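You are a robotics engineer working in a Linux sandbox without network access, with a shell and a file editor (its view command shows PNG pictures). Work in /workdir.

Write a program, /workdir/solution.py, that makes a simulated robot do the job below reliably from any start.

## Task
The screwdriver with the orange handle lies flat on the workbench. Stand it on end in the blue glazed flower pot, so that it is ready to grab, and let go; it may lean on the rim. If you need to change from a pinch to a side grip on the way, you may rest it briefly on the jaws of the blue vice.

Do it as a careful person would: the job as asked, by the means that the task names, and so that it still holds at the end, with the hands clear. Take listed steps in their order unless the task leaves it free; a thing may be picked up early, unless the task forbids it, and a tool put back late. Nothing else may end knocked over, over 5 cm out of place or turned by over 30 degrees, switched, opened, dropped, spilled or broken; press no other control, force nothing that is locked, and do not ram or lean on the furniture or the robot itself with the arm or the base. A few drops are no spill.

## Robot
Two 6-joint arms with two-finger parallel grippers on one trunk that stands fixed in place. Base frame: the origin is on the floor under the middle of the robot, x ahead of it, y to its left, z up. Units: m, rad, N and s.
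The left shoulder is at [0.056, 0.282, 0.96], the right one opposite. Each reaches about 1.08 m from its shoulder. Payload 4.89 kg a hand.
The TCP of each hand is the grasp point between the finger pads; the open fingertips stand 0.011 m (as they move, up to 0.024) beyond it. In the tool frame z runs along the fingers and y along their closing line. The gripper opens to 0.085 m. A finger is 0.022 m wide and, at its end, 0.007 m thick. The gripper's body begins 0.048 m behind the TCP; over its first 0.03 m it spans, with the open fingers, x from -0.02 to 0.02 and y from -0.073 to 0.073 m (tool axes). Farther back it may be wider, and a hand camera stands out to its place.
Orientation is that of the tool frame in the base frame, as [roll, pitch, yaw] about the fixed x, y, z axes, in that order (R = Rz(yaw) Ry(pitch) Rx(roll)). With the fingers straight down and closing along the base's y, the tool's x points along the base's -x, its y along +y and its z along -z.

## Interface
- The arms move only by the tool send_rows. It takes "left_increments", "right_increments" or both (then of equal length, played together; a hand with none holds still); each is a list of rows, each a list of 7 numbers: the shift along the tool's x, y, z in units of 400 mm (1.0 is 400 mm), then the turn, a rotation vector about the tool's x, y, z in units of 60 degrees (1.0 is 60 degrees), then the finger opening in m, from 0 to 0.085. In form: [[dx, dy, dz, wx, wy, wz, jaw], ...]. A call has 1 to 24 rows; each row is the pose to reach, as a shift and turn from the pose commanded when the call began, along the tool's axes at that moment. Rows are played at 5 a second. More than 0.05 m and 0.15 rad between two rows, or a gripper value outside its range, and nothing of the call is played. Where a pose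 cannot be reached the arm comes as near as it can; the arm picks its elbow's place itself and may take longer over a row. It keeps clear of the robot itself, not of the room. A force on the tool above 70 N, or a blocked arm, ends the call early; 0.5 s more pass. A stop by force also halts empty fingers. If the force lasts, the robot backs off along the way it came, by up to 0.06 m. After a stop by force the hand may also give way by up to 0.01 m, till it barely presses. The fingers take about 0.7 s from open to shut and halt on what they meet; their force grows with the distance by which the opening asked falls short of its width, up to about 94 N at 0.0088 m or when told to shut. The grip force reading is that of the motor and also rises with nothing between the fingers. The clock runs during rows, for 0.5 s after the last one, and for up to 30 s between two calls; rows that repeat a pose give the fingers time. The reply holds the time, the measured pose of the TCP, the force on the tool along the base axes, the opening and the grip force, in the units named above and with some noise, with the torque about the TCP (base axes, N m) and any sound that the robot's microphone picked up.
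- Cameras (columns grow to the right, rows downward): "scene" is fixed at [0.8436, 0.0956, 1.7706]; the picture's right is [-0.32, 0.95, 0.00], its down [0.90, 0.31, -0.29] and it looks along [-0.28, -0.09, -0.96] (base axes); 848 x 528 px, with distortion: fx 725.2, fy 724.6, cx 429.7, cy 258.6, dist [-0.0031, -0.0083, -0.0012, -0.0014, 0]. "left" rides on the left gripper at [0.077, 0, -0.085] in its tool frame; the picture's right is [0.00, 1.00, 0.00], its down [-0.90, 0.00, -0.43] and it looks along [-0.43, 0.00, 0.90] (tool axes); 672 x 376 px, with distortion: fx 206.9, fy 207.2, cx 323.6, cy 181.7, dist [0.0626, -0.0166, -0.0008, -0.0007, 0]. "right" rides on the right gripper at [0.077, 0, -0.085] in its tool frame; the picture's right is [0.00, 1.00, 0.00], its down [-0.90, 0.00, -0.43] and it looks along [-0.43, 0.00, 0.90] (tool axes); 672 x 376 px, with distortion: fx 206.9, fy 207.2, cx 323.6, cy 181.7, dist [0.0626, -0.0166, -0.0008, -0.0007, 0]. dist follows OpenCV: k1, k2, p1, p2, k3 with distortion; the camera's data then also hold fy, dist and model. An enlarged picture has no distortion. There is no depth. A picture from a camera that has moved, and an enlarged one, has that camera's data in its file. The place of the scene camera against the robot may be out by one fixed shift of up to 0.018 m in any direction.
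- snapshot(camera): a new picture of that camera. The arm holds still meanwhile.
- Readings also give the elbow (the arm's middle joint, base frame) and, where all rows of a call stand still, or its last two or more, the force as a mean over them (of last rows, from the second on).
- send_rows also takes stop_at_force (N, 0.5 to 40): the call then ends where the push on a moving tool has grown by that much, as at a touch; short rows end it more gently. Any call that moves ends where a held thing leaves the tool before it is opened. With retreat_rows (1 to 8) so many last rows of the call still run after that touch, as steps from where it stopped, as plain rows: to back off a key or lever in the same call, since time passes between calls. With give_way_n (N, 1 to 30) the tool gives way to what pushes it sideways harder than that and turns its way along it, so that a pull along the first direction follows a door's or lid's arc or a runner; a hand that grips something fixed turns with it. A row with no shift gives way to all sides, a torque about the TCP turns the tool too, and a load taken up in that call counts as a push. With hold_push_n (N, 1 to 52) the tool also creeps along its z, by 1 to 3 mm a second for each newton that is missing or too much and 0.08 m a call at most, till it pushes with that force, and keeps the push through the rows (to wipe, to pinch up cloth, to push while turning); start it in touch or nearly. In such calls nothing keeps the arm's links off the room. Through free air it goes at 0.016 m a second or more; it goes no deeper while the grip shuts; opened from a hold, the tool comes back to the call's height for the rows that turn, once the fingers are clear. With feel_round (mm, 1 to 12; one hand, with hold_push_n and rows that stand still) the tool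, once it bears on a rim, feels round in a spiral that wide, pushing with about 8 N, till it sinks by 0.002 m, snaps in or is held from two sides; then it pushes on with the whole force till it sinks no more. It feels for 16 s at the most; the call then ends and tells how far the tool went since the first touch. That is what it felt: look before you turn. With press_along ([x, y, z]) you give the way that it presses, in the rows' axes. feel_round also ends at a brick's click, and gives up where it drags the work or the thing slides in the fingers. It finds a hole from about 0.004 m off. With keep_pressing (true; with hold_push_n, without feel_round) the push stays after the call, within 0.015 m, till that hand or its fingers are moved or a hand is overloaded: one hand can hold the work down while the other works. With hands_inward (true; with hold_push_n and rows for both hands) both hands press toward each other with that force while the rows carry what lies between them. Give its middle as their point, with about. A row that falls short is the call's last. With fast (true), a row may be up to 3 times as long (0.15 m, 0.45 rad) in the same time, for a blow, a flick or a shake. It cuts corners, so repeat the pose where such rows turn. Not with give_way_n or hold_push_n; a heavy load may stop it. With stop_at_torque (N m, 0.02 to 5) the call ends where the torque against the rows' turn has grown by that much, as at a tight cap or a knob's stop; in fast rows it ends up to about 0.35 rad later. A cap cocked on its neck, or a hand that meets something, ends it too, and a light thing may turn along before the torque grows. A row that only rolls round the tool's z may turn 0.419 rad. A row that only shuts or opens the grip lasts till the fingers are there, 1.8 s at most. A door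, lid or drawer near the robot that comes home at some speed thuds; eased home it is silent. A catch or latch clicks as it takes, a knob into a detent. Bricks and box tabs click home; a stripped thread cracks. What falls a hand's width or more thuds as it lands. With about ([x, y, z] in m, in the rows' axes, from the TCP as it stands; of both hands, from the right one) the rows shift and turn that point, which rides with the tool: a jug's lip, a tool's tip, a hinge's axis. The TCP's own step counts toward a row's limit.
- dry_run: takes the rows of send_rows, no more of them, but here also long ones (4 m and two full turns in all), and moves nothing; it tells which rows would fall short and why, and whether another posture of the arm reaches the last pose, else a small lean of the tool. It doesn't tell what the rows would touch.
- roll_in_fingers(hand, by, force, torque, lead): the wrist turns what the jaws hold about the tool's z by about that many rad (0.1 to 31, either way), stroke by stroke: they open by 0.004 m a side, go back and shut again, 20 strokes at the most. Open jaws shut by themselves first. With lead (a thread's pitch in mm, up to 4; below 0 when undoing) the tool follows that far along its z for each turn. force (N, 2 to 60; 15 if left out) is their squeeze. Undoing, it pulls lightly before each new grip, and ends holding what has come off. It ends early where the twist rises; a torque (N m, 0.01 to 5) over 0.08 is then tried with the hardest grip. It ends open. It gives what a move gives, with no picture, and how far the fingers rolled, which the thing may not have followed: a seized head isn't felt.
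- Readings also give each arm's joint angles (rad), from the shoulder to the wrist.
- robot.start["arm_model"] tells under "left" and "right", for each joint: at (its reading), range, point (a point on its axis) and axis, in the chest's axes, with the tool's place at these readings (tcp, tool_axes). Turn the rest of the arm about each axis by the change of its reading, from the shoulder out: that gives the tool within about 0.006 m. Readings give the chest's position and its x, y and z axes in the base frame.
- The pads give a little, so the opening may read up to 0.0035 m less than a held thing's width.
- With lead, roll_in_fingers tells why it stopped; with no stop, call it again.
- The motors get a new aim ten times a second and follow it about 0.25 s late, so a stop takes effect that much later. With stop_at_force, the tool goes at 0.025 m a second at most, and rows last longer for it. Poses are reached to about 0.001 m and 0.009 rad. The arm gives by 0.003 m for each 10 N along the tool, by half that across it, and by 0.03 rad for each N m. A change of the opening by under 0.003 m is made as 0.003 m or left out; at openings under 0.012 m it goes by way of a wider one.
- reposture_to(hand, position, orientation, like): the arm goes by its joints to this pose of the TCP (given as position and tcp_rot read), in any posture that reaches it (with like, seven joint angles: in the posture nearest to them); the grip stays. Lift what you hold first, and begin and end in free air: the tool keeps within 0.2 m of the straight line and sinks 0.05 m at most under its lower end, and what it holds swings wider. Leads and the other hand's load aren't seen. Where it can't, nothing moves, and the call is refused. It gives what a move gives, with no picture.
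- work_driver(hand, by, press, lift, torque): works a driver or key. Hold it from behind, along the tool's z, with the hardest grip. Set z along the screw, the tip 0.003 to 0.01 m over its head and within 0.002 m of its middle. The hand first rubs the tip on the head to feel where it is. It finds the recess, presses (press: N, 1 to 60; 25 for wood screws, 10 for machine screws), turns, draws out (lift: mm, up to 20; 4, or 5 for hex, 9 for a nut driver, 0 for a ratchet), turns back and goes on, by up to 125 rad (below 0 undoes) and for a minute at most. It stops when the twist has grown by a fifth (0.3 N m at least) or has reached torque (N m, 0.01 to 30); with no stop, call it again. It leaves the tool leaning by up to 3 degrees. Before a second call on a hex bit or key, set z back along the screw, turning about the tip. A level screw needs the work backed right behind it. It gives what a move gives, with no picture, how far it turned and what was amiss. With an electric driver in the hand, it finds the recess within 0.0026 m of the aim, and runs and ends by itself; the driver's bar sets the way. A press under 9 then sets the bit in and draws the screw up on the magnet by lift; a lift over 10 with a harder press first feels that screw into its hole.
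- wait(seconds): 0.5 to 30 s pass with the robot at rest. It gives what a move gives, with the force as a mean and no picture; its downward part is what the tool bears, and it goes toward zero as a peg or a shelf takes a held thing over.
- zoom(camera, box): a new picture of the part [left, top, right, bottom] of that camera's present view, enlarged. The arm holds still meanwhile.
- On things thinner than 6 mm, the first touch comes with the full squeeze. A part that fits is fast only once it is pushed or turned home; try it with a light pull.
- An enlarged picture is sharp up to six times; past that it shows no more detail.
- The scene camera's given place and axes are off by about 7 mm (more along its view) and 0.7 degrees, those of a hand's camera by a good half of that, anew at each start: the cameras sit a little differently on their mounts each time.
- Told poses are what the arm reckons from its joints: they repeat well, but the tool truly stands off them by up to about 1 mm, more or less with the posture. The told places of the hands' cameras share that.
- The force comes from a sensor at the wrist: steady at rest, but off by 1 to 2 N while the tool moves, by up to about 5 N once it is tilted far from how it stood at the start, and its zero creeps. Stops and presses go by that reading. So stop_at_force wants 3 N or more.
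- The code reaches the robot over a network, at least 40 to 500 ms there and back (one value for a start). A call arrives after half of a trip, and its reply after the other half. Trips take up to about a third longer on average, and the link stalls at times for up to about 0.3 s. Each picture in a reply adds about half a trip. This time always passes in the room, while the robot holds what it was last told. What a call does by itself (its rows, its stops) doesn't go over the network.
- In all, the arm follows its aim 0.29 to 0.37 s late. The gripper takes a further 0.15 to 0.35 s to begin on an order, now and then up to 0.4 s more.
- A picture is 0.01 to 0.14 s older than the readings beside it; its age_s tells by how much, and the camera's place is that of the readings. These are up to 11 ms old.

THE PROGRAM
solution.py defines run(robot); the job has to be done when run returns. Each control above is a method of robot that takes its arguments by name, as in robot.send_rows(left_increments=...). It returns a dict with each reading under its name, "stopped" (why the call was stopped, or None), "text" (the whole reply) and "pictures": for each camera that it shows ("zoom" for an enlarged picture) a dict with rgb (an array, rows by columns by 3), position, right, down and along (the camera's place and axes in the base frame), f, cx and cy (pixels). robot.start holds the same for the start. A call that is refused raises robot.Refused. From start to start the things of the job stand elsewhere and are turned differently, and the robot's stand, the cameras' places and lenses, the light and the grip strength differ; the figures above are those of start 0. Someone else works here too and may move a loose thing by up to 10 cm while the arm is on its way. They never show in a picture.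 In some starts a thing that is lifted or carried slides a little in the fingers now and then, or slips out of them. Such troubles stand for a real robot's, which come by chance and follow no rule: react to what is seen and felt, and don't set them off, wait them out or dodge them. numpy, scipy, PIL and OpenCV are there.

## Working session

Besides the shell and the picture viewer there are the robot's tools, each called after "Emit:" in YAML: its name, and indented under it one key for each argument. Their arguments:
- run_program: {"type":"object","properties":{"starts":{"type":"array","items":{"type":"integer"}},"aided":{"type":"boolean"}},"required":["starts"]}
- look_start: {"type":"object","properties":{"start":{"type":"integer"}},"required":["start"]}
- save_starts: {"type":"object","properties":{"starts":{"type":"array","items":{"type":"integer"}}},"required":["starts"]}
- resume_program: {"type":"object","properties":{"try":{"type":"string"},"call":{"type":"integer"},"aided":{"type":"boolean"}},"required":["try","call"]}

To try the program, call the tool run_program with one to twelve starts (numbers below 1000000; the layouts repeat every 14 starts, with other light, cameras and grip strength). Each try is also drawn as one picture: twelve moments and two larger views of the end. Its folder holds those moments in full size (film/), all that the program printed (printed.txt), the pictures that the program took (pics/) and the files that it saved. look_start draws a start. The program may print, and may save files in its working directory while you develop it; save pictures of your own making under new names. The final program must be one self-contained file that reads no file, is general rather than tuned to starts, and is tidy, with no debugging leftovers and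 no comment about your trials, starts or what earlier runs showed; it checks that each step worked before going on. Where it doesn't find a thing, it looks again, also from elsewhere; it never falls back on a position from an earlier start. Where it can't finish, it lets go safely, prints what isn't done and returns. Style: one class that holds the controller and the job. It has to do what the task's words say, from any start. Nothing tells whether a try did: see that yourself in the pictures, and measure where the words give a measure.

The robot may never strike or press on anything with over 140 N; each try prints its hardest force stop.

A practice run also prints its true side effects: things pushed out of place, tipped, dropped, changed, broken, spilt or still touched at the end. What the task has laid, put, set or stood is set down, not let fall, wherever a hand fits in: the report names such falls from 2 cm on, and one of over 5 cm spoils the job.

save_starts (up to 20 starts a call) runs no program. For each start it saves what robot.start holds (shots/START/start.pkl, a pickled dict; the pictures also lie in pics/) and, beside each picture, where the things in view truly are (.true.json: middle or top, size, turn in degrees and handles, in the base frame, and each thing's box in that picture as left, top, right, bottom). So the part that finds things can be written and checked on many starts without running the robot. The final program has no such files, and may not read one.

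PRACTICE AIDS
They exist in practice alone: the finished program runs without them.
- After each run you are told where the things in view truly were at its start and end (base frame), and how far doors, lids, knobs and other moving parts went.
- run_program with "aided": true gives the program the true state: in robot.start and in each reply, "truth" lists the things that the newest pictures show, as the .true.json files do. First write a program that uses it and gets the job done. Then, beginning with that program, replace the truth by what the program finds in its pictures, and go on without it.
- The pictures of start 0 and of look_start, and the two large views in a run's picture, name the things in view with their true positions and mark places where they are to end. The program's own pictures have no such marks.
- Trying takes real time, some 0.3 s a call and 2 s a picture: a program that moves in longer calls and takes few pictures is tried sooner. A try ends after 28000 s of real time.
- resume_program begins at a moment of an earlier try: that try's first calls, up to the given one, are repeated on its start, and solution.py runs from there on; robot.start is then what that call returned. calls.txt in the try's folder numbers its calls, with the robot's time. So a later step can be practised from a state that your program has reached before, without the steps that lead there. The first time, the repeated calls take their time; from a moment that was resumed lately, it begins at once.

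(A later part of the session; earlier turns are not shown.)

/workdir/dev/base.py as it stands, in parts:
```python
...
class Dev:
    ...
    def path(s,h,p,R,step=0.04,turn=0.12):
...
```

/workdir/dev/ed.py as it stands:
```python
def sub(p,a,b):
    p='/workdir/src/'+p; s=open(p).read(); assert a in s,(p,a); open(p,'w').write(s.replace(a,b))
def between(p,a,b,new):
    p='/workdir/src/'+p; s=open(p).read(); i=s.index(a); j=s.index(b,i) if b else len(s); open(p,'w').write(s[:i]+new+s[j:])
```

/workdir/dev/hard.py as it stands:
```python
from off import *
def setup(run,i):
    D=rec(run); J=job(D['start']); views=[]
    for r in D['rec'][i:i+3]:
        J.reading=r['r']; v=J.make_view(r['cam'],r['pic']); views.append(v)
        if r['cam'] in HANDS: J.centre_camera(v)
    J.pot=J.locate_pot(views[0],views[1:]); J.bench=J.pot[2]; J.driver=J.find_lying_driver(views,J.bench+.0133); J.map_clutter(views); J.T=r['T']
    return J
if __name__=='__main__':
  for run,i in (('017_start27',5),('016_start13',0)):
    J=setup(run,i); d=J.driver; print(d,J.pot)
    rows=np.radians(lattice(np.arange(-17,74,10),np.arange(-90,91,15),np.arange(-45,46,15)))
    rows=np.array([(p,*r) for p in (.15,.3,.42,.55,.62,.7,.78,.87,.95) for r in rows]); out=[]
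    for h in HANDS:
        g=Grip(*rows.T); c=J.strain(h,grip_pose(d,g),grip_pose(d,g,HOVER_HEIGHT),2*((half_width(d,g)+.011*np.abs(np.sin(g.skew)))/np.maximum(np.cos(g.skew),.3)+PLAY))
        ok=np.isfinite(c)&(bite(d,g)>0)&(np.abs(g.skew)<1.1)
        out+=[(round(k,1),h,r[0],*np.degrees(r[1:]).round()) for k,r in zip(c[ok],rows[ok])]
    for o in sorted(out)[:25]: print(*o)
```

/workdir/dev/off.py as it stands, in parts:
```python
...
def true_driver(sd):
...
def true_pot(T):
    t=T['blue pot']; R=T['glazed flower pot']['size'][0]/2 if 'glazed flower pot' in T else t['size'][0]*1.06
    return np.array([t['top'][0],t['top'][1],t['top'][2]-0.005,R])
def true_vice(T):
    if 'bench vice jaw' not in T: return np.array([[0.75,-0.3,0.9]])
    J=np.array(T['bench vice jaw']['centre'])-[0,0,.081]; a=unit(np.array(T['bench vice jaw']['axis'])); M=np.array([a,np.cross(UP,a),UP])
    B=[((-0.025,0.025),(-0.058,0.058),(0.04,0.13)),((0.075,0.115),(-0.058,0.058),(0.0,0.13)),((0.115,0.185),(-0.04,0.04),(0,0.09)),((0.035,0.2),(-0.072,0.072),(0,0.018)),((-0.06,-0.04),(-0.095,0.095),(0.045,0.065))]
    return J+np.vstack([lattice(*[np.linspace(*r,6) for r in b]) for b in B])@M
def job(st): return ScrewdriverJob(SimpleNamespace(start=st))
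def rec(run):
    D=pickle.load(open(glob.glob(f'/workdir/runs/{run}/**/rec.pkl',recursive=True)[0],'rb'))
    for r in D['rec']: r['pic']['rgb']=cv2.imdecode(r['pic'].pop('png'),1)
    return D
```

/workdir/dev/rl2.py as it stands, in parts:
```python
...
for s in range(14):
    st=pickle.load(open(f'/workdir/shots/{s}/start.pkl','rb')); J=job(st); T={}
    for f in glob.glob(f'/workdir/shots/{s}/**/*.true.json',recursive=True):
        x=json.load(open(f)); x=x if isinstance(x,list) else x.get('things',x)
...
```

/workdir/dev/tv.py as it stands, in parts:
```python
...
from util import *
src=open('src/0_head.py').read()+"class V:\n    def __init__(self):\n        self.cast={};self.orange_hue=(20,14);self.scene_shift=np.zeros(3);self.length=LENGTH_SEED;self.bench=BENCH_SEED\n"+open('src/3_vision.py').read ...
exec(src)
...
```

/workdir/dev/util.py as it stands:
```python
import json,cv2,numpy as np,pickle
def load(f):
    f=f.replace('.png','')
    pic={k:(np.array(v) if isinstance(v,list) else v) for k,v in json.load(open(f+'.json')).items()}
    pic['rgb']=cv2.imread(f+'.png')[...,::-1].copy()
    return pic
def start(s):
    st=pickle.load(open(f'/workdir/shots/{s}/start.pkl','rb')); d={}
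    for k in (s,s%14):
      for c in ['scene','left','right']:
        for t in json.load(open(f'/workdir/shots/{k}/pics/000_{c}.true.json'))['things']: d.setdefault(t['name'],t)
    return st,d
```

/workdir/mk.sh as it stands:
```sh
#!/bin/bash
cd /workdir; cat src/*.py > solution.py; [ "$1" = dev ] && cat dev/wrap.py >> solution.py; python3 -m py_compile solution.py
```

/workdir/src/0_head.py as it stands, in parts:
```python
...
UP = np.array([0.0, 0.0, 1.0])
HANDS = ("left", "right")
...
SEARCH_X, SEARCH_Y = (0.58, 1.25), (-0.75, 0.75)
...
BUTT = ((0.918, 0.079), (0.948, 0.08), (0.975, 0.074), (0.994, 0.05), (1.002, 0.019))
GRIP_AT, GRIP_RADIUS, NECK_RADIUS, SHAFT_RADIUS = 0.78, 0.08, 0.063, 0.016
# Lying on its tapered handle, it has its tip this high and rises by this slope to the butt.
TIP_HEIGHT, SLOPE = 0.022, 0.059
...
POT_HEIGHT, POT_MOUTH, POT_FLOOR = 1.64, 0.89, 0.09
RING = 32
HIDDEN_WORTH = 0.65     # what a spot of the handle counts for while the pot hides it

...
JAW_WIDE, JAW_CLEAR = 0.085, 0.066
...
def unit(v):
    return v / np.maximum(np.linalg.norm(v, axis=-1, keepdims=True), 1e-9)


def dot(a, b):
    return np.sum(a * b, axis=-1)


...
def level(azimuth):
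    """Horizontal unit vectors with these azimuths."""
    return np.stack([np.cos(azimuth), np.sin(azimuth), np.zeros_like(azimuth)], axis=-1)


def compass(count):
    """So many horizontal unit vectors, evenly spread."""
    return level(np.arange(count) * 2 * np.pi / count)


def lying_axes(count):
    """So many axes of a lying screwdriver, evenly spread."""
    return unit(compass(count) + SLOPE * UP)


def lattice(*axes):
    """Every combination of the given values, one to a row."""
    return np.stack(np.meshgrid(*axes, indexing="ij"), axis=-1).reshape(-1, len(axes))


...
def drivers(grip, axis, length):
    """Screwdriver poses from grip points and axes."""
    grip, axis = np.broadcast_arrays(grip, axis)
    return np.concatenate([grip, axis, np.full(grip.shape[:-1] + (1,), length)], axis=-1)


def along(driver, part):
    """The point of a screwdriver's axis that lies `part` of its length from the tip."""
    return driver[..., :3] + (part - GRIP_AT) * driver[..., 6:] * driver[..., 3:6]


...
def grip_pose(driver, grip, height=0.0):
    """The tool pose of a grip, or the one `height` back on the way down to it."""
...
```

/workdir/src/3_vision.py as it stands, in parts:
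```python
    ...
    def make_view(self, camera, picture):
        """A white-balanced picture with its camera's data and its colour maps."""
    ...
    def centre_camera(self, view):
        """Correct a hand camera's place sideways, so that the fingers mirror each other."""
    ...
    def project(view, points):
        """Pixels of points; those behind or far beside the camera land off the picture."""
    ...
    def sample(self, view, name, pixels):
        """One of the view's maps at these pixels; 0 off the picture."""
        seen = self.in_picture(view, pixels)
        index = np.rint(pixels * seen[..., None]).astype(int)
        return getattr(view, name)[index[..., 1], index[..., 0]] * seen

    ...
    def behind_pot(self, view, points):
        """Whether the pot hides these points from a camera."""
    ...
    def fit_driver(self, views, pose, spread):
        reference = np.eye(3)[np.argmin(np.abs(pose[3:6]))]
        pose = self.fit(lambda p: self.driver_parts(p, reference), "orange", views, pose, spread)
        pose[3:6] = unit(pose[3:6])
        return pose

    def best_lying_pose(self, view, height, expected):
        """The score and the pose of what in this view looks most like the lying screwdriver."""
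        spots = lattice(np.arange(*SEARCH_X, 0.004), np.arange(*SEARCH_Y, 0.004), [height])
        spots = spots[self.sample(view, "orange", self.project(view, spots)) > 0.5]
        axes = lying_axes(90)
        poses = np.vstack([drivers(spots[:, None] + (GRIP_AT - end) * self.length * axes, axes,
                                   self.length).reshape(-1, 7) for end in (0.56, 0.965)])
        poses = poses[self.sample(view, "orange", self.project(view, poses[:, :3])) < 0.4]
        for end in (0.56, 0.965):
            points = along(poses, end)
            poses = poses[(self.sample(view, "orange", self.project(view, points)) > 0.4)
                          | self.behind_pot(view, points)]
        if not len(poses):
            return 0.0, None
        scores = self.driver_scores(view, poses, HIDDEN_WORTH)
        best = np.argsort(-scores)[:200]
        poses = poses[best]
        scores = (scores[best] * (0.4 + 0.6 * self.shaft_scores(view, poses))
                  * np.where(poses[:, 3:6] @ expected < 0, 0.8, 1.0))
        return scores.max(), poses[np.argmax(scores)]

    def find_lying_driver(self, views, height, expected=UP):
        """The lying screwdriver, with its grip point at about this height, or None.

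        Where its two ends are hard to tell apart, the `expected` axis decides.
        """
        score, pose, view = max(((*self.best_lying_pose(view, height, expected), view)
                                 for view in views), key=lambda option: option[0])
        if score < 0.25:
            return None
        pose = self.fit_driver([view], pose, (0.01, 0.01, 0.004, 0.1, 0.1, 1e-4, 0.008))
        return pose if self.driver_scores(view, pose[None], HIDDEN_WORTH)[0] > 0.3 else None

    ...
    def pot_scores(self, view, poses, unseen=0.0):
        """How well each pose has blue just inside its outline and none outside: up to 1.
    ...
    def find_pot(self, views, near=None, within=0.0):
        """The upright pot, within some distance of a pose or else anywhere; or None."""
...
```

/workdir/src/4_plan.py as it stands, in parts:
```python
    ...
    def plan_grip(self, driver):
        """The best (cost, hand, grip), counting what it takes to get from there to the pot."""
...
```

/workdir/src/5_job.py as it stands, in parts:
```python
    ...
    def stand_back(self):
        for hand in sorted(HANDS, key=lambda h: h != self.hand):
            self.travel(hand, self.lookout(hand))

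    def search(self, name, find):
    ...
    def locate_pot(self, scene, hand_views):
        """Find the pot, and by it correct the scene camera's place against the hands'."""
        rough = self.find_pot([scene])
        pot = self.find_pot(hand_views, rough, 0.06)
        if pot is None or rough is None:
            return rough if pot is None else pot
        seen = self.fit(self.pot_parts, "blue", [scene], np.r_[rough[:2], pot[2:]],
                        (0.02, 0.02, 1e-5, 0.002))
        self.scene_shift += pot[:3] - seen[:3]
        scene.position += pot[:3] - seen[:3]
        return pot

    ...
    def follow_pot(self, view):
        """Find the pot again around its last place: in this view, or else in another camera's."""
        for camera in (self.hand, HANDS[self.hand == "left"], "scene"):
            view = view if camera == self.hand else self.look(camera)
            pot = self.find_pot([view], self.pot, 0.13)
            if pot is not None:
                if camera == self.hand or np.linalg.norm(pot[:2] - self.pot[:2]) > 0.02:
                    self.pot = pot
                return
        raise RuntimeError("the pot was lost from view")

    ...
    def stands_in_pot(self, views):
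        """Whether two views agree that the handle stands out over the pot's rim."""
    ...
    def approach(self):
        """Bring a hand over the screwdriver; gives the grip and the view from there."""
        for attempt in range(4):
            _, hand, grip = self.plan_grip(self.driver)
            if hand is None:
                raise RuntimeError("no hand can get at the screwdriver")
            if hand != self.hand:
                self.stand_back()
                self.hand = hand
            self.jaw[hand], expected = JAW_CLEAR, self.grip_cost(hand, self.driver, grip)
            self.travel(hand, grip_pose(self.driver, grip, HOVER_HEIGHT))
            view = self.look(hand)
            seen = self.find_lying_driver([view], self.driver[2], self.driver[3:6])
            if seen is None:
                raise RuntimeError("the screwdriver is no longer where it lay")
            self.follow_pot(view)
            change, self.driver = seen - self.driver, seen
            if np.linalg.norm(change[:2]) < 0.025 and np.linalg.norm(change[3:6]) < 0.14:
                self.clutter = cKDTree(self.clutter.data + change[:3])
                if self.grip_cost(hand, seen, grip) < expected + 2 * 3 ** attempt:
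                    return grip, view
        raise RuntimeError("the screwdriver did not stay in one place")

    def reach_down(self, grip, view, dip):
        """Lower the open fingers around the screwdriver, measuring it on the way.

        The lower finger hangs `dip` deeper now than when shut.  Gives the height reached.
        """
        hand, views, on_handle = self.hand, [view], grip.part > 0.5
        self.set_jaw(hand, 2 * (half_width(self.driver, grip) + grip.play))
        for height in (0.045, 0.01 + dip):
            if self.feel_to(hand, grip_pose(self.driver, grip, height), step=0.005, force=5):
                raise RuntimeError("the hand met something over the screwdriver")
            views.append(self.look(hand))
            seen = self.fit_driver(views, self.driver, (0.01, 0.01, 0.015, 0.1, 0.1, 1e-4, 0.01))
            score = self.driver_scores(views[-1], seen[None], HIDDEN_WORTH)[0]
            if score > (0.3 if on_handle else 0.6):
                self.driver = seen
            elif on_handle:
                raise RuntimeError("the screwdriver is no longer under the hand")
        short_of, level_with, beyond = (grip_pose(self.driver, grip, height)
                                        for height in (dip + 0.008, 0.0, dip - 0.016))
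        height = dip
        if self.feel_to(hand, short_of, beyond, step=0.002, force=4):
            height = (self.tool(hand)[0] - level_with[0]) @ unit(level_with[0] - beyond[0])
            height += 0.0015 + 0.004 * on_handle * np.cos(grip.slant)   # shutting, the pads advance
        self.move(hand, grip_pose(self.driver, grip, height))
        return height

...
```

View /workdir/my/m.png

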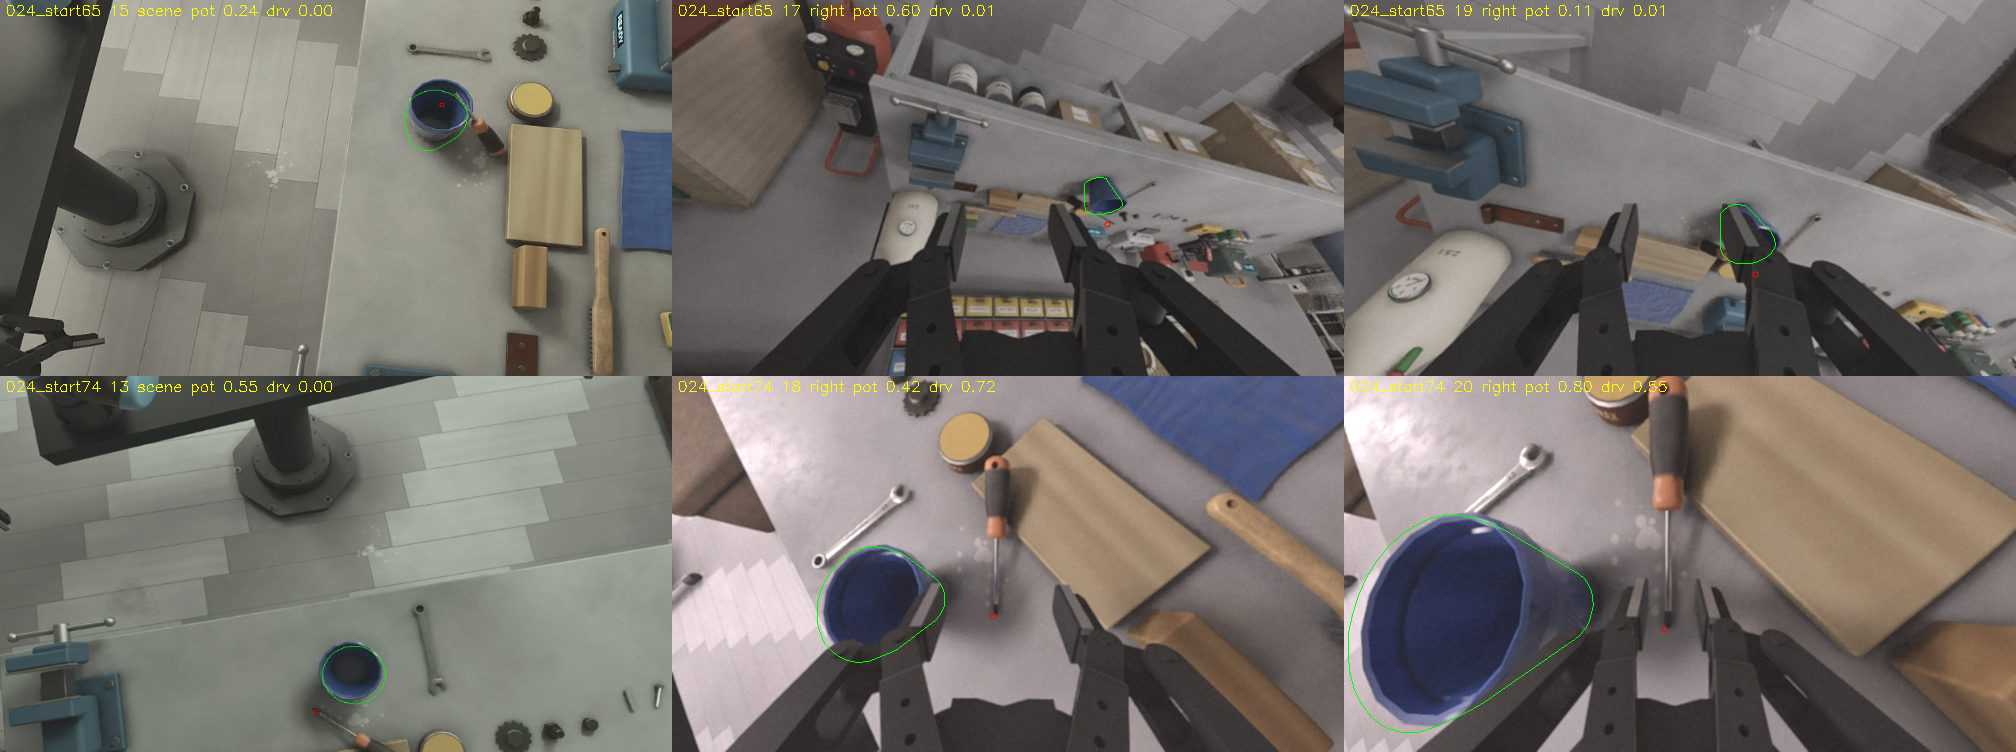

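```bash
cd /workdir/dev; cat > tsl.py <<'E'
from off import *
import os
out={}
for d in sorted(glob.glob('/workdir/runs/02[134]_start*')):
    run=os.path.basename(d); D=pickle.load(open(d+'/rec.pkl','rb')); R=D['rec']; J=job(D['start'])
    if len(R)>120: continue
    def view(i):
        r=R[i]
        if 'png' in r['pic']: r['pic']['rgb']=cv2.imdecode(r['pic'].pop('png'),1)
        J.reading=r['r']; v=J.make_view(r['cam'],r['pic'])
        if r['cam'] in HANDS and r['cam'] not in J.side_shift: J.centre_camera(v)
        return v
    V=[view(i) for i in range(3)]; J.pot=J.locate_pot(V[0],V[1:]); J.bench=J.pot[2]
    for i in range(3,len(R)-1):
        if 'reach_down' in R[i]['where'] and 'reach_down' in R[i+1]['where']:
            k=max(j for j in range(i) if R[j]['cam']==R[i]['cam']); W=[view(j) for j in (k,i,i+1)]
            t=true_driver(R[i]['T']['cross screwdriver'])
            if np.linalg.norm(t-true_driver(R[k]['T']['cross screwdriver']))>.03: continue
            p0=J.find_lying_driver(W[:1],J.bench+.0133,t[3:6])
            if p0 is None: continue
            line=''
            for s in (1e-4,.03,.1):
                p=p0
                for n in (2,3): p=J.fit_driver(W[:n],p,(0.01, 0.01, 0.015, 0.1, 0.1, s, 0.01))
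                e=np.r_[(p-t)[:3]*1000,(along(p,.15)-along(t,.15))[2]*1000,np.degrees(p[5]-t[5])]; line+=' %s'%e.round(1)
                if abs(t[5]-SLOPE)<.04: out.setdefault(s,[]).append(e)
            if abs(t[5]-SLOPE)>=.04 or abs(e[4])>3: print(run,i,t[5].round(2),line)
for s,E in out.items(): E=np.array(E); print(s,len(E),E.mean(0),E.std(0),np.abs(E).max(0))
E
time python3 tsl.py
```

```text
021_start37 44 0.04  [-0.6  0.6  2.1 -0.7  1.3] [-0.5  0.6  1.8 -3.8  2.7] [-0.4  0.7  1.8 -4.9  3.1]
021_start39 11 0.06  [-2.  -5.  -0.5 -0.4 -0. ] [-2.  -4.9 -0.7 -3.4  1.3] [-1.8 -4.5 -0.6 -9.9  4.4]
021_start40 13 0.05  [ 0.6 -1.1 -1.  -1.7  0.3] [ 0.6 -0.9 -1.4 -5.7  1.9] [  0.4  -0.5  -2.  -13.3   4.9]
024_start61 10 0.06  [-1.7  2.3 -0.3 -0.8  0.2] [ -1.4   2.6  -1.8 -10.1   3.8] [ -1.4   2.7  -2.4 -13.9   5.3]
024_start71 13 0.04  [ 0.4 -4.4 -2.  -3.9  0.9] [ 0.4 -4.6 -3.2 -1.5 -0.8] [ 0.3 -5.1 -5.9  7.5 -6.3]
024_start74 19 0.22  [ 1.6 -0.7  1.1 20.2 -9.3] [ 1.7 -0.3 -0.  13.5 -6.7] [ 1.7  0.  -0.8  8.  -4.4]
024_start74 27 0.22  [  4.1   5.7 -12.3   6.9  -9.5] [  3.9   5.2 -11.3   6.6  -8.9] [ 3.3  4.  -9.1  5.5 -7.4]
0.0001 73 [-0.447 -0.317  1.208  0.866  0.144] [1.849 2.128 4.704 4.732 0.469] [ 6.735  5.005 13.927 13.617  1.277]
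0.03 73 [-0.449 -0.303  1.176  0.679  0.209] [1.844 2.131 4.734 5.382 1.067] [ 6.621  4.852 13.713 12.26   3.807]
0.1 73 [-0.456 -0.292  1.116  0.686  0.169] [1.839 2.145 4.812 6.496 1.916] [ 6.479  5.119 13.629 14.073  6.32 ]
real	0m25.673s
user	0m35.449s
sys	0m0.779s
```

```bash
cd /workdir/dev; cat > rl3.py <<'E'
from off import *
import json
for s in (0,1,2,4,6,7,9,11,13):
    st=pickle.load(open(f'/workdir/shots/{s}/start.pkl','rb')); J=job(st); T={}
    for f in glob.glob(f'/workdir/shots/{s}/**/*.true.json',recursive=True):
        x=json.load(open(f)); x=x if isinstance(x,list) else x.get('things',x)
        for t in x: T[t['name']]=t
    J.pot=true_pot(T); J.bench=J.pot[2]; J.clutter=cKDTree(true_vice(T)); line=''
    for az in range(0,360,60):
        u=level(np.array(np.radians(az))); a=.67*u-.74*UP; d=drivers(J.pot[:3]+.152*UP+GRIP_AT*J.length*a,a,J.length)
        c,h,g=J.plan_grip(d); line+=' | %d: %.0f %s'%(az,c,g and (h[0],float(g[0]),*np.degrees(g[1:4]).round().astype(int).tolist()))
    print(s,line.replace("'",'').replace(', ',','))
E
python3 rl3.py
```

```text
0  | 0: 10 (l,0.78,53,180,12) | 60: 4 (l,0.78,13,0,12) | 120: 3 (l,0.78,3,0,0) | 180: 3 (r,0.78,3,0,0) | 240: 3 (l,0.78,3,0,0) | 300: 4 (r,0.78,3,0,-12)
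1  | 0: 13 (r,0.3,63,180,-22) | 60: 4 (l,0.78,3,0,12) | 120: 2 (l,0.78,3,0,0) | 180: 3 (l,0.78,3,0,0) | 240: 2 (r,0.78,3,0,0) | 300: 4 (r,0.78,3,0,-12)
2  | 0: inf None | 60: 15 (l,0.3,33,180,30) | 120: 3 (l,0.78,3,0,0) | 180: 5 (l,0.78,3,-6,0) | 240: 4 (l,0.78,3,0,-12) | 300: inf None
4  | 0: inf None | 60: 7 (l,0.87,3,0,22) | 120: 2 (l,0.78,3,0,0) | 180: 3 (l,0.78,3,0,0) | 240: 6 (r,0.7,3,0,-12) | 300: 8 (r,0.78,33,180,-12)
6  | 0: 10 (l,0.78,63,180,-12) | 60: 6 (l,0.87,3,0,22) | 120: 3 (l,0.78,3,0,0) | 180: 5 (r,0.87,3,0,0) | 240: 3 (l,0.78,3,0,0) | 300: 7 (l,0.78,43,180,0)
7  | 0: inf None | 60: 10 (l,0.78,63,180,12) | 120: 3 (l,0.78,3,0,0) | 180: 5 (r,0.78,3,0,0) | 240: 3 (l,0.78,3,0,0) | 300: 15 (l,0.3,63,180,-30)
9  | 0: inf None | 60: 11 (l,0.87,33,180,22) | 120: 3 (l,0.78,3,0,0) | 180: 3 (r,0.78,3,0,0) | 240: 4 (r,0.78,3,0,0) | 300: 14 (r,0.3,13,180,-30)
11  | 0: 14 (l,0.3,63,180,22) | 60: 7 (l,0.87,3,0,22) | 120: 3 (l,0.78,3,0,0) | 180: 3 (r,0.78,3,0,0) | 240: 3 (l,0.78,3,0,0) | 300: 7 (r,0.87,3,0,-22)
13  | 0: inf None | 60: 14 (l,0.3,13,180,30) | 120: 3 (l,0.78,3,0,0) | 180: 3 (l,0.78,3,0,0) | 240: 7 (r,0.78,43,180,0) | 300: 14 (r,0.3,13,180,-30)
```

```bash
cd /workdir/dev; python3 - <<'E'
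from ed import *
between('3_vision.py',"    def best_lying_pose(","        poses = poses[self.sample(view, \"orange\", self.project(view, poses[:, :3])) < 0.4]",
'''    def resting_poses(self, spots):
        """Poses with an orange end at one of these spots: flat, or propped on the pot's rim."""
        outward = compass(60)
        from_rim = spots[:, None] - self.pot[:3] - self.pot[3] * (outward + POT_HEIGHT * UP)
        near = (np.linalg.norm(from_rim, axis=-1) < 0.8 * self.length) & (dot(from_rim, outward) > 0)
        rests = [(end, spots[:, None], lying_axes(90)) for end in (NECK_AT, BUTT_AT)]
        rests.append((BUTT_AT, spots[near.nonzero()[0]], unit(from_rim[near])))
        return np.vstack([drivers(points + (GRIP_AT - end) * self.length * axes, axes,
                                  self.length).reshape(-1, 7) for end, points, axes in rests])

    def best_lying_pose(self, view, height, expected):
        """The score and the pose of what in this view looks most like the lying screwdriver."""
        spots = lattice(np.arange(*SEARCH_X, 0.004), np.arange(*SEARCH_Y, 0.004), [height])
        spots = spots[self.sample(view, "orange", self.project(view, spots)) > 0.5]
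        poses = self.resting_poses(spots)
''')
sub('3_vision.py',"for end in (0.56, 0.965):","for end in (NECK_AT, BUTT_AT):")
sub('3_vision.py',"""                  * np.where(poses[:, 3:6] @ expected < 0, 0.8, 1.0))""","""                  * np.where(poses[:, 3:6] @ expected < 0, 0.8, 1.0)
                  * np.where(poses[:, 5] * expected[2] < 0, 0.85, 1.0))""")
sub('3_vision.py','''"""The lying screwdriver, with its grip point at about this height, or None.

        Where its two ends are hard to tell apart, the `expected` axis decides.''','''"""The lying screwdriver, with the foot of its handle at about this height, or None.

        Where poses are hard to tell apart, the `expected` axis decides.''')
sub('0_head.py',"GRIP_AT, GRIP_RADIUS, NECK_RADIUS, SHAFT_RADIUS = 0.78, 0.08, 0.063, 0.016","NECK_AT, GRIP_AT, BUTT_AT = 0.56, 0.78, 0.965\nSHAFT_RADIUS, NECK_RADIUS, GRIP_RADIUS = 0.016, 0.063, 0.08")
sub('5_job.py',"""            seen = self.find_lying_driver([view], self.driver[2], self.driver[3:6])
""","""            height = min(along(self.driver, part)[2] for part in (GRIP_AT, BUTT_AT))
            seen = self.find_lying_driver([view], height, self.driver[3:6])
""")
sub('5_job.py',"""        for hand in sorted(HANDS, key=lambda h: h != self.hand):
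""","""        for hand in sorted(HANDS, key=lambda h: h != self.hand):
            self.jaw[hand] = JAW_WIDE
""")
sub('5_job.py',"""        short_of, level_with, beyond = (grip_pose(self.driver, grip, height)
                                        for height in (dip + 0.008, 0.0, dip - 0.016))
""","""        depth = 0.016 if on_handle else 0.03
        short_of, level_with, beyond = (grip_pose(self.driver, grip, height)
                                        for height in (dip + 0.008, 0.0, dip - depth))
""")
E
cat > tall.py <<'E'
from off import *
import os
n=bad=0
for d in sorted(sum((glob.glob('/workdir/runs/'+a) for a in sys.argv[1:]),[])):
    run=os.path.basename(d); D=pickle.load(open(glob.glob(d+'/**/rec.pkl',recursive=True)[0],'rb')); R=D['rec']; J=job(D['start'])
    if run=='023_start49': continue
    def view(i):
        r=R[i]
        if 'png' in r['pic']: r['pic']['rgb']=cv2.imdecode(r['pic'].pop('png'),1)
        J.reading=r['r']; v=J.make_view(r['cam'],r['pic'])
        if r['cam'] in HANDS and r['cam'] not in J.side_shift: J.centre_camera(v)
        return v
    for i in range(len(R)):
        if 'cross screwdriver' not in R[min(i+2,len(R)-1)]['T']: continue
        if [r['cam'] for r in R[i:i+3]]==['scene','left','right']:
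            V=[view(j) for j in range(i,i+3)]; J.pot=J.locate_pot(V[0],V[1:]); J.bench=J.pot[2]; t=true_driver(R[i+2]['T']['cross screwdriver'])
            if (t[5]>.5)!=J.stands_in_pot(V): print(run,i,'STANDS wrong',t[5])
            if t[5]>.5: continue
            p=J.find_lying_driver(V,J.bench+.0133); kind='survey'
        elif 'approach' in R[i]['where'] and 'follow_pot' not in R[i]['where'] and J.pot is not None:
            t=true_driver(R[i]['T']['cross screwdriver']); p=J.find_lying_driver([view(i)],J.bench+.0133,t[3:6]); kind='hover'
        else: continue
        n+=1; e=None if p is None else np.r_[(p-t)[:3]*1000,np.degrees(np.arccos(min(1,p[3:6]@t[3:6])))].round(1)
        if p is None or np.abs(e[:3]).max()>22 or e[3]>8 or t[5]<-.2: bad+=t[5]>-.2; print(run,i,kind,t[5].round(2),e)
print(n,bad)
E
(time python3 tall.py '012_start15' '01[5-9]*' '02[01]_*') > /tmp/a.txt 2>&1 & python3 tall.py '02[34]_*'; wait; cat /tmp/a.txt
```

```text
023_start51 30 STANDS wrong 0.8005922321401884
024_start65 15 survey -0.75 [-7.1  2.6 -4.3  8.5]
024_start65 20 hover -0.75 [-47.7   6.5 -31.3  60.5]
024_start65 21 hover -0.75 None
024_start65 22 hover -0.75 [ 2.3  5.1 -6.1 11.6]
024_start65 23 survey -0.75 [-6.8  2.3 -5.1  9.5]
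024_start65 30 survey -0.75 [-7.4  2.3 -4.5  8.6]
024_start65 33 hover -0.75 [-282.8 -738.9  -31.7  120.5]
024_start65 35 hover -0.75 None
024_start65 36 survey -0.75 [-7.7  1.7 -3.9  8.9]
024_start65 39 hover -0.75 None
024_start65 41 hover -0.75 None
024_start68 9 survey 0.07 None
024_start68 16 survey 0.07 None
024_start68 23 survey 0.07 None
024_start68 30 survey 0.07 None
024_start74 13 survey 0.22 [ 24.1 -22.5 -23.2  13.7]
024_start74 16 hover 0.22 [  6.8  10.4 -17.1  10. ]
024_start74 18 hover 0.22 [  7.1  11.4 -21.    9.9]
024_start74 21 survey 0.22 [ 24.2 -22.6 -23.5  13.7]
024_start74 24 hover 0.22 [  7.8  13.1 -21.2  10. ]
024_start74 26 hover 0.22 [  5.1   7.7 -17.4   9.9]
149 10
012_start15 14 survey -0.73 None
012_start15 20 hover -0.73 None
012_start15 21 survey -0.73 [-16.9   8.3   7.3  10.5]
012_start15 27 hover -0.73 None
012_start15 28 survey -0.73 None
012_start15 31 hover -0.73 None
012_start15 32 survey -0.73 [-16.1   4.4   7.8  15.7]
012_start15 35 hover -0.73 None
012_start15 36 survey -0.73 [-16.    6.    7.3   4.4]
012_start15 39 hover -0.73 None
012_start15 40 survey -0.73 [-16.    7.7   6.6   4.7]
012_start15 43 hover -0.73 None
012_start15 44 survey -0.73 [-16.6   7.4   7.1   4.5]
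012_start15 50 hover -0.73 None
012_start15 51 survey -0.73 None
012_start15 54 hover -0.73 None
012_start15 55 survey -0.73 None
012_start15 58 hover -0.73 None
015_start23 101 survey -0.92 [ 132.8 -199.3 -326.   110.8]
020_start23 25 STANDS wrong 0.7840032466819495
021_start41 14 STANDS wrong 0.8018356421782948
Traceback (most recent call last):
  File "/workdir/dev/tall.py", line 16, in <module>
    V=[view(j) for j in range(i,i+3)]; J.pot=J.locate_pot(V[0],V[1:]); J.bench=J.pot[2]; t=true_driver(R[i+2]['T']['cross screwdriver'])
                                                                               ~~~~~^^^
TypeError: 'NoneType' object is not subscriptable

real	3m49.579s
user	4m9.927s
sys	0m9.723s
```

```bash
cd /workdir/dev; cat > q1.py <<'E'
from off import *
for run in ['021_start%d'%k for k in range(41,48)]:
    D=rec(run); R=D['rec']; J=job(D['start'])
    for i in range(len(R)):
        if [r['cam'] for r in R[i:i+3]]==['scene','left','right']:
            V=[]
            for r in R[i:i+3]:
                J.reading=r['r']; v=J.make_view(r['cam'],r['pic']); V.append(v)
                if r['cam'] in HANDS and r['cam'] not in J.side_shift: J.centre_camera(v)
            p=J.locate_pot(V[0],V[1:])
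            if p is None: t=true_pot(r['T']); print(run,i,len(R),[J.pot_scores(v,t[None]) for v in V],[r['where'] for r in R[i:]])
from hard import setup
import cProfile
D=rec('012_start15'); J=job(D['start']); R=D['rec']
for i in (0,14,21):
    V=[]
    for r in R[i:i+3]:
        J.reading=r['r']; v=J.make_view(r['cam'],r['pic']); V.append(v)
        if r['cam'] in HANDS and r['cam'] not in J.side_shift: J.centre_camera(v)
    J.pot=J.locate_pot(V[0],V[1:]); J.bench=J.pot[2]; t=true_driver(r['T']['cross screwdriver']); print('pot err',(J.pot-true_pot(r['T']))*1000,t)
    t0=time.time(); J.stands_in_pot(V); print('stands',time.time()-t0)
    for v in V:
        t0=time.time(); print(v.camera,J.best_lying_pose(v,J.bench+.0133,UP),time.time()-t0)
E
python3 q1.py; python3 mv.py 012_start15:14,15,16
```

```text
pot err [-4.057 -4.229  2.031 -0.184] [ 0.852 -0.288  0.894 -0.969  0.242  0.057  0.189]
stands 0.24226760864257812
scene (np.float64(0.8465172791533582), array([ 0.848, -0.294,  0.894, -0.976,  0.208,  0.059,  0.197])) 0.14612293243408203
left (np.float64(0.5186250722989236), array([ 0.838, -0.289,  0.899, -0.976,  0.208,  0.059,  0.197])) 0.5997793674468994
right (np.float64(0.4612845080265979), array([ 0.846, -0.289,  0.899, -0.976,  0.208,  0.059,  0.197])) 0.2261340618133545
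pot err [-4.226 -4.399  2.9   -0.569] [ 0.899 -0.046  0.917  0.672  0.106 -0.733  0.189]
stands 0.2248389720916748
scene (np.float64(0.19478523668284226), array([ 0.817, -0.032,  0.9  , -0.989,  0.139,  0.059,  0.197])) 0.14628911018371582
left (np.float64(0.24736530468769732), array([ 0.923, -0.138,  0.895,  0.035,  0.998,  0.059,  0.197])) 0.5776088237762451
right (np.float64(0.22506131773540267), array([ 0.673, -0.598,  0.9  ,  0.668,  0.742,  0.059,  0.197])) 0.22388243675231934
pot err [-4.317 -4.626  2.773 -0.678] [ 0.899 -0.046  0.917  0.672  0.106 -0.733  0.189]
stands 0.2368166446685791
scene (np.float64(0.18948000761450148), array([ 0.817, -0.032,  0.9  , -0.989,  0.139,  0.059,  0.197])) 0.15312623977661133
left (np.float64(0.27915753889187356), array([ 0.881, -0.038,  0.925,  0.64 ,  0.012, -0.768,  0.197])) 0.508204460144043
right (np.float64(0.23779029727695425), array([ 0.665, -0.604,  0.9  , -0.615, -0.787,  0.059,  0.197])) 0.21622776985168457
```

View /workdir/my/m.png

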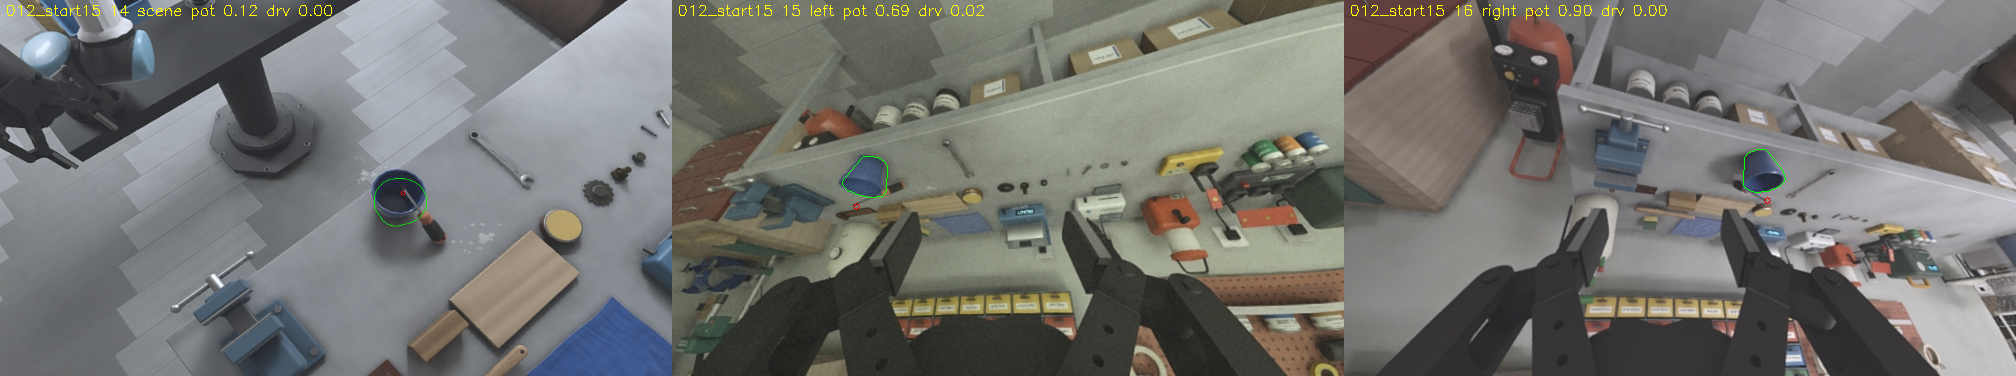

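```bash
cd /workdir/dev; cat > q1.py <<'E'
from off import *
for run in ['021_start%d'%k for k in range(41,48)]:
    D=rec(run); R=D['rec']; J=job(D['start'])
    for i in range(len(R)):
        if [r['cam'] for r in R[i:i+3]]==['scene','left','right']:
            V=[]
            for r in R[i:i+3]:
                J.reading=r['r']; v=J.make_view(r['cam'],r['pic']); V.append(v)
                if r['cam'] in HANDS and r['cam'] not in J.side_shift: J.centre_camera(v)
            p=J.locate_pot(V[0],V[1:]); t=true_pot(r['T'])
            print(run,i,len(R),None if p is None else ((p-t)*1000).round(1),[J.pot_scores(v,(t if p is None else p)[None])[0].round(2).item() for v in V],J.find_pot(V[:1]) is not None)
            if p is not None: J.bench=p[2]
E
python3 q1.py; grep -c "locate_pot None" ../runs/02[134]*/log.txt | grep -v ':0'
```

```text
021_start41 0 17 [ 5.5 -4.2  1.2 -0.6] [0.87, 0.9, 0.93] True
021_start41 14 17 [ 5.9 -4.4  1.6 -1. ] [0.8, 0.7, 0.83] True
021_start42 0 18 [ 1.7 -0.7 -0.6 -1. ] [0.94, 0.98, 0.99] True
021_start42 15 18 [ 1.7 -1.4  0.4 -0.8] [0.78, 0.87, 0.9] True
021_start43 0 40 [-10.6  -4.5   1.2  -0.1] [0.93, 1.0, 0.98] True
021_start43 6 40 [-10.8  -4.2   1.6  -0.8] [0.94, 1.0, 0.97] True
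021_start43 14 40 [-10.7  -4.4   1.3  -0.6] [0.94, 1.0, 0.99] True
021_start43 22 40 [-10.7  -5.    1.7  -0.5] [0.94, 1.0, 0.97] True
021_start43 37 40 [-11.3  -3.7   1.6  -0.7] [0.78, 0.95, 0.89] True
021_start44 0 19 [ 9.4 -5.5 -5.3  0.3] [0.97, 1.0, 0.99] True
021_start44 16 19 [ 9.6 -5.5 -5.4 -0.6] [0.82, 0.8, 0.93] True
021_start45 0 18 [ 0.2 -1.1 -6.  -0.6] [0.89, 1.0, 0.95] True
021_start45 15 18 [-0.7 -1.  -5.7 -0.6] [0.8, 0.9, 0.87] True
021_start46 0 42 [-6.9 -4.7  3.9 -0.3] [0.86, 1.0, 0.55] True
021_start46 6 42 [-5.3 -4.7 10.4 -1.4] [0.86, 0.81, 0.88] True
021_start46 14 42 [-5.4 -4.6  8.9 -1.2] [0.88, 0.91, 0.8] True
021_start46 23 42 [-5.4 -4.2  8.3 -1.2] [0.88, 0.94, 0.82] True
021_start46 39 42 None [0.55, 0.45, 0.63] False
021_start47 0 24 [ 3.3 -3.2  3.5 -1.1] [0.89, 1.0, 0.98] True
021_start47 6 24 [ 3.1 -3.   3.9 -1.1] [0.87, 1.0, 0.98] True
021_start47 21 24 [ 2.6 -3.5  4.4 -1.1] [0.76, 0.87, 0.83] True
```

```bash
cd /workdir/dev; python3 - <<'E'
from ed import *
between('3_vision.py',"    def resting_poses(","        if not len(poses):\n            return 0.0, None",
'''    def orange_at(self, view, points):
        return self.sample(view, "orange", self.project(view, points))

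    def flat_poses(self, view, height):
        """Poses flat on the bench that have orange at the handle's ends and none between."""
        spots = lattice(np.arange(*SEARCH_X, 0.004), np.arange(*SEARCH_Y, 0.004), [height])
        spots, axes = spots[self.orange_at(view, spots) > 0.5], lying_axes(90)
        poses = np.vstack([drivers(spots[:, None] + (GRIP_AT - end) * self.length * axes, axes,
                                   self.length).reshape(-1, 7) for end in (NECK_AT, BUTT_AT)])
        poses = poses[self.orange_at(view, poses[:, :3]) < 0.4]
        for end in (NECK_AT, BUTT_AT):
            points = along(poses, end)
            poses = poses[(self.orange_at(view, points) > 0.4) | self.behind_pot(view, points)]
        return poses

    def propped_poses(self, view, height):
        """Poses with the butt on the bench, the shaft on the pot's rim and orange at the neck."""
        azimuth, veer, run = lattice(np.radians(np.arange(0, 360, 4)), np.arange(-8, 9) * 0.09,
                                     np.arange(0.04, 0.13, 0.005)).T
        rim = self.pot[:3] + (self.pot[3] + 0.002) * (level(azimuth) + POT_HEIGHT * UP)
        butts = rim * [1, 1, 0] + run[:, None] * level(azimuth + veer) + height * UP
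        axes = unit(butts - rim)
        poses = drivers(butts + (GRIP_AT - BUTT_AT) * self.length * axes, axes, self.length)
        return poses[self.orange_at(view, along(poses, NECK_AT)) > 0.4]

    def best_lying_pose(self, view, height, expected):
        """The score and the pose of what in this view looks most like the lying screwdriver."""
        poses = np.vstack([self.flat_poses(view, height), self.propped_poses(view, height)])
''')
sub('5_job.py',"rough = self.find_pot([scene])","rough = self.find_pot([scene], self.pot, POT_DRIFT)")
sub('5_job.py',"self.find_pot([view], self.pot, 0.13)","self.find_pot([view], self.pot, POT_DRIFT)")
sub('0_head.py',"RING = 32\n","POT_DRIFT = 0.13        # how far from its last place the pot is looked for\nRING = 32               # points on each ring of an outline\n")
E
python3 q1.py | tail -9; python3 tall.py '012_start15' '024_start65'; (python3 tall.py '017*' '02[01]_*' > /tmp/a.txt 2>&1 &) ; cd ..; ./mk.sh dev; grep -n ' 31 \|^31 \|^35 ' runs/012_start15/calls.txt runs/024_start65/calls.txt
```

```text
021_start45 15 18 [-0.7 -1.  -5.7 -0.6] [0.8, 0.9, 0.87] True
021_start46 0 42 [-6.9 -4.7  3.9 -0.3] [0.86, 1.0, 0.55] True
021_start46 6 42 [-5.3 -4.7 10.4 -1.4] [0.86, 0.81, 0.88] True
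021_start46 14 42 [-5.4 -4.6  8.9 -1.2] [0.88, 0.91, 0.8] True
021_start46 23 42 [-5.4 -4.2  8.3 -1.2] [0.88, 0.94, 0.82] True
021_start46 39 42 None [0.55, 0.45, 0.63] False
021_start47 0 24 [ 3.3 -3.2  3.5 -1.1] [0.89, 1.0, 0.98] True
021_start47 6 24 [ 3.1 -3.   3.9 -1.1] [0.87, 1.0, 0.98] True
021_start47 21 24 [ 2.6 -3.5  4.4 -1.1] [0.76, 0.87, 0.83] True
012_start15 14 survey -0.73 [-3.7 -5.8  7.1  2.6]
012_start15 20 hover -0.73 [-2.6 -4.4  7.   1.4]
012_start15 21 survey -0.73 [-3.7 -5.9  7.   2.6]
012_start15 27 hover -0.73 [ 1.  -4.1  4.3  3. ]
012_start15 28 survey -0.73 [-3.6 -5.4  7.   2.6]
012_start15 31 hover -0.73 None
012_start15 32 survey -0.73 [-3.6 -5.4  6.9  2.6]
012_start15 35 hover -0.73 [ 1.4 -6.6  4.5  5.4]
012_start15 36 survey -0.73 [-3.7 -5.3  6.8  2.6]
012_start15 39 hover -0.73 [ 1.3 -6.4  4.3  5.3]
012_start15 40 survey -0.73 [-3.6 -5.7  6.7  2.6]
012_start15 43 hover -0.73 None
012_start15 44 survey -0.73 [-3.5 -5.9  7.   2.6]
012_start15 50 hover -0.73 [ 0.8 -4.5  4.2  2.9]
012_start15 51 survey -0.73 [-3.6 -5.5  7.1  2.6]
012_start15 54 hover -0.73 None
012_start15 55 survey -0.73 [-3.6 -5.5  7.   2.6]
012_start15 58 hover -0.73 [ 1.6 -6.3  4.4  4.2]
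024_start65 15 survey -0.75 [-8.1  1.6 -2.   6.6]
024_start65 20 hover -0.75 [ 3.3 -2.7 -3.6  4.4]
024_start65 21 hover -0.75 None
024_start65 22 hover -0.75 [ 2.2  4.4 -4.8  9.1]
024_start65 23 survey -0.75 [-7.8  1.2 -2.4  6.6]
024_start65 30 survey -0.75 [-8.2  1.4 -2.2  6.6]
024_start65 33 hover -0.75 [-282.9 -738.8  -31.6  120.5]
024_start65 35 hover -0.75 None
024_start65 36 survey -0.75 [-7.9  1.4 -2.8  7.2]
024_start65 39 hover -0.75 None
024_start65 41 hover -0.75 None
35 0
runs/012_start15/calls.txt:31:31 52.3 s snapshot
runs/012_start15/calls.txt:35:35 57.0 s snapshot
runs/024_start65/calls.txt:31:31 57.0 s send_rows
runs/024_start65/calls.txt:35:35 65.3 s send_rows
```

Emit:
resume_program:
  try: "024_start65"
  call: 36
  aided: true

```text
start 65: the program ran to its end; ended at 111 s after 36 calls; force stops 0; side effects: none; picture: runs/025_start65/film.png
truly, at the start (base frame, m): cross screwdriver middle [0.859, -0.339, 0.904], turned 0.0 degrees; blue pot top [0.906, 0.065, 0.894], turned 83.0 degrees; bench vice handle middle [0.717, -0.48, 0.944], turned to 0.0 degrees (shut 0.0, open 360.0); bench vice jaw middle [0.767, -0.481, 0.97], slid to 0.0 (shut -0.02, open 0.052)
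truly, at the end (base frame, m): cross screwdriver middle [0.964, 0.042, 0.966], turned 157.0 degrees; blue pot top [0.904, 0.066, 0.894], turned 83.0 degrees; bench vice handle middle [0.717, -0.48, 0.944], turned to 0.0 degrees (shut 0.0, open 360.0); bench vice jaw middle [0.767, -0.481, 0.97], slid to 0.0 (shut -0.02, open 0.052)
truly, parts that move: bench vice handle turns from 0 (shut) to 360 (open) degrees: 0 at the start, 0 to 0 on the way, 0 at the end; bench vice jaw slides from -20 (shut) to 52 (open) mm: 0 at the start, 0 to 0 on the way, 0 at the end; ultrasonic cleaner switch turns from 0 (shut) to 50 (open) degrees: -0 at the start, -0 to -0 on the way, -0 at the end
Trying again: no hand can get at the screwdriver.
Trying again: no hand can get at the screwdriver.
Trying again: no hand can get at the screwdriver.
Trying again: no hand can get at the screwdriver.
Trying again: no hand can get at the screwdriver.
Trying again: no hand can get at the screwdriver.
Trying again: no hand can get at the screwdriver.
Trying again: no hand can get at the screwdriver.
Trying again: no hand can get at the screwdriver.
Trying again: no hand can get at the screwdriver.
Trying again: no hand can get at the screwdriver.
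Trying again: no hand can get at the screwdriver.
Not done: the screwdriver was not seen standing in the pot.
```

Emit:
resume_program:
  try: "012_start15"
  call: 31
  aided: true

```text
start 15: the program ran to its end; ended at 294 s after 95 calls; force stops 0; side effects: screwdriver is still touched; picture: runs/026_start15/film.png
truly, at the start (base frame, m): cross screwdriver middle [0.903, -0.301, 0.896], turned -14.0 degrees; blue pot top [0.799, -0.056, 0.886], turned -15.0 degrees; bench vice handle middle [0.722, -0.448, 0.936], turned to 0.0 degrees (shut 0.0, open 360.0); bench vice jaw middle [0.771, -0.448, 0.962], slid to 0.0 (shut -0.02, open 0.052); glazed flower pot middle [0.799, -0.056, 0.925], turned -15.0 degrees
truly, at the end (base frame, m): cross screwdriver middle [0.724, -0.121, 1.01], turned 88.0 degrees; blue pot top [0.796, -0.056, 0.886], turned -15.0 degrees; glazed flower pot middle [0.796, -0.056, 0.925], turned -15.0 degrees; spanner middle [0.864, 0.206, 0.885], turned 1.0 degrees; bench vice jaw middle [0.771, -0.448, 0.962], slid to 0.0 (shut -0.02, open 0.052); bench vice handle middle [0.722, -0.448, 0.936], turned to 0.0 degrees (shut 0.0, open 360.0); oak offcut middle [1.069, -0.194, 0.911], turned -89.0 degrees; pine board middle [1.097, -0.004, 0.89], turned -89.0 degrees; open wax tin middle [1.065, 0.171, 0.894], turned -89.0 degrees
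truly, parts that move: bench vice handle turns from 0 (shut) to 360 (open) degrees: 0 at the start, 0 to 0 on the way, 0 at the end; bench vice jaw slides from -20 (shut) to 52 (open) mm: 0 at the start, 0 to 0 on the way, 0 at the end; garden pressure sprayer relief button slides from 0 (shut) to 6 (open) mm: -0 at the start, -0 to -0 on the way, -0 at the end; ultrasonic cleaner switch turns from 0 (shut) to 50 (open) degrees: -0 at the start, -0 to -0 on the way, -0 at the end
Trying again: the fingers did not shut on the screwdriver.
Trying again: the fingers did not shut on the screwdriver.
Trying again: the fingers did not shut on the screwdriver.
Trying again: the right hand did not arrive (it fell short).
Trying again: the right hand did not arrive (it fell short).
Trying again: the right hand did not arrive (it fell short).
Trying again: the right hand did not arrive (it fell short).
Trying again: the right hand did not arrive (it fell short).
Trying again: the right hand did not arrive (it fell short).
Trying again: the right hand did not arrive (it fell short).
Trying again: the right hand did not arrive (it fell short).
Trying again: the right hand did not arrive (it fell short).
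Trying again: the right hand did not arrive (it fell short).
Trying again: the right hand did not arrive (it fell short).
Trying again: the right hand did not arrive (it fell short).
Not done: the screwdriver was not seen standing in the pot.
The hands may not be clear: the right hand did not arrive (it fell short).
```

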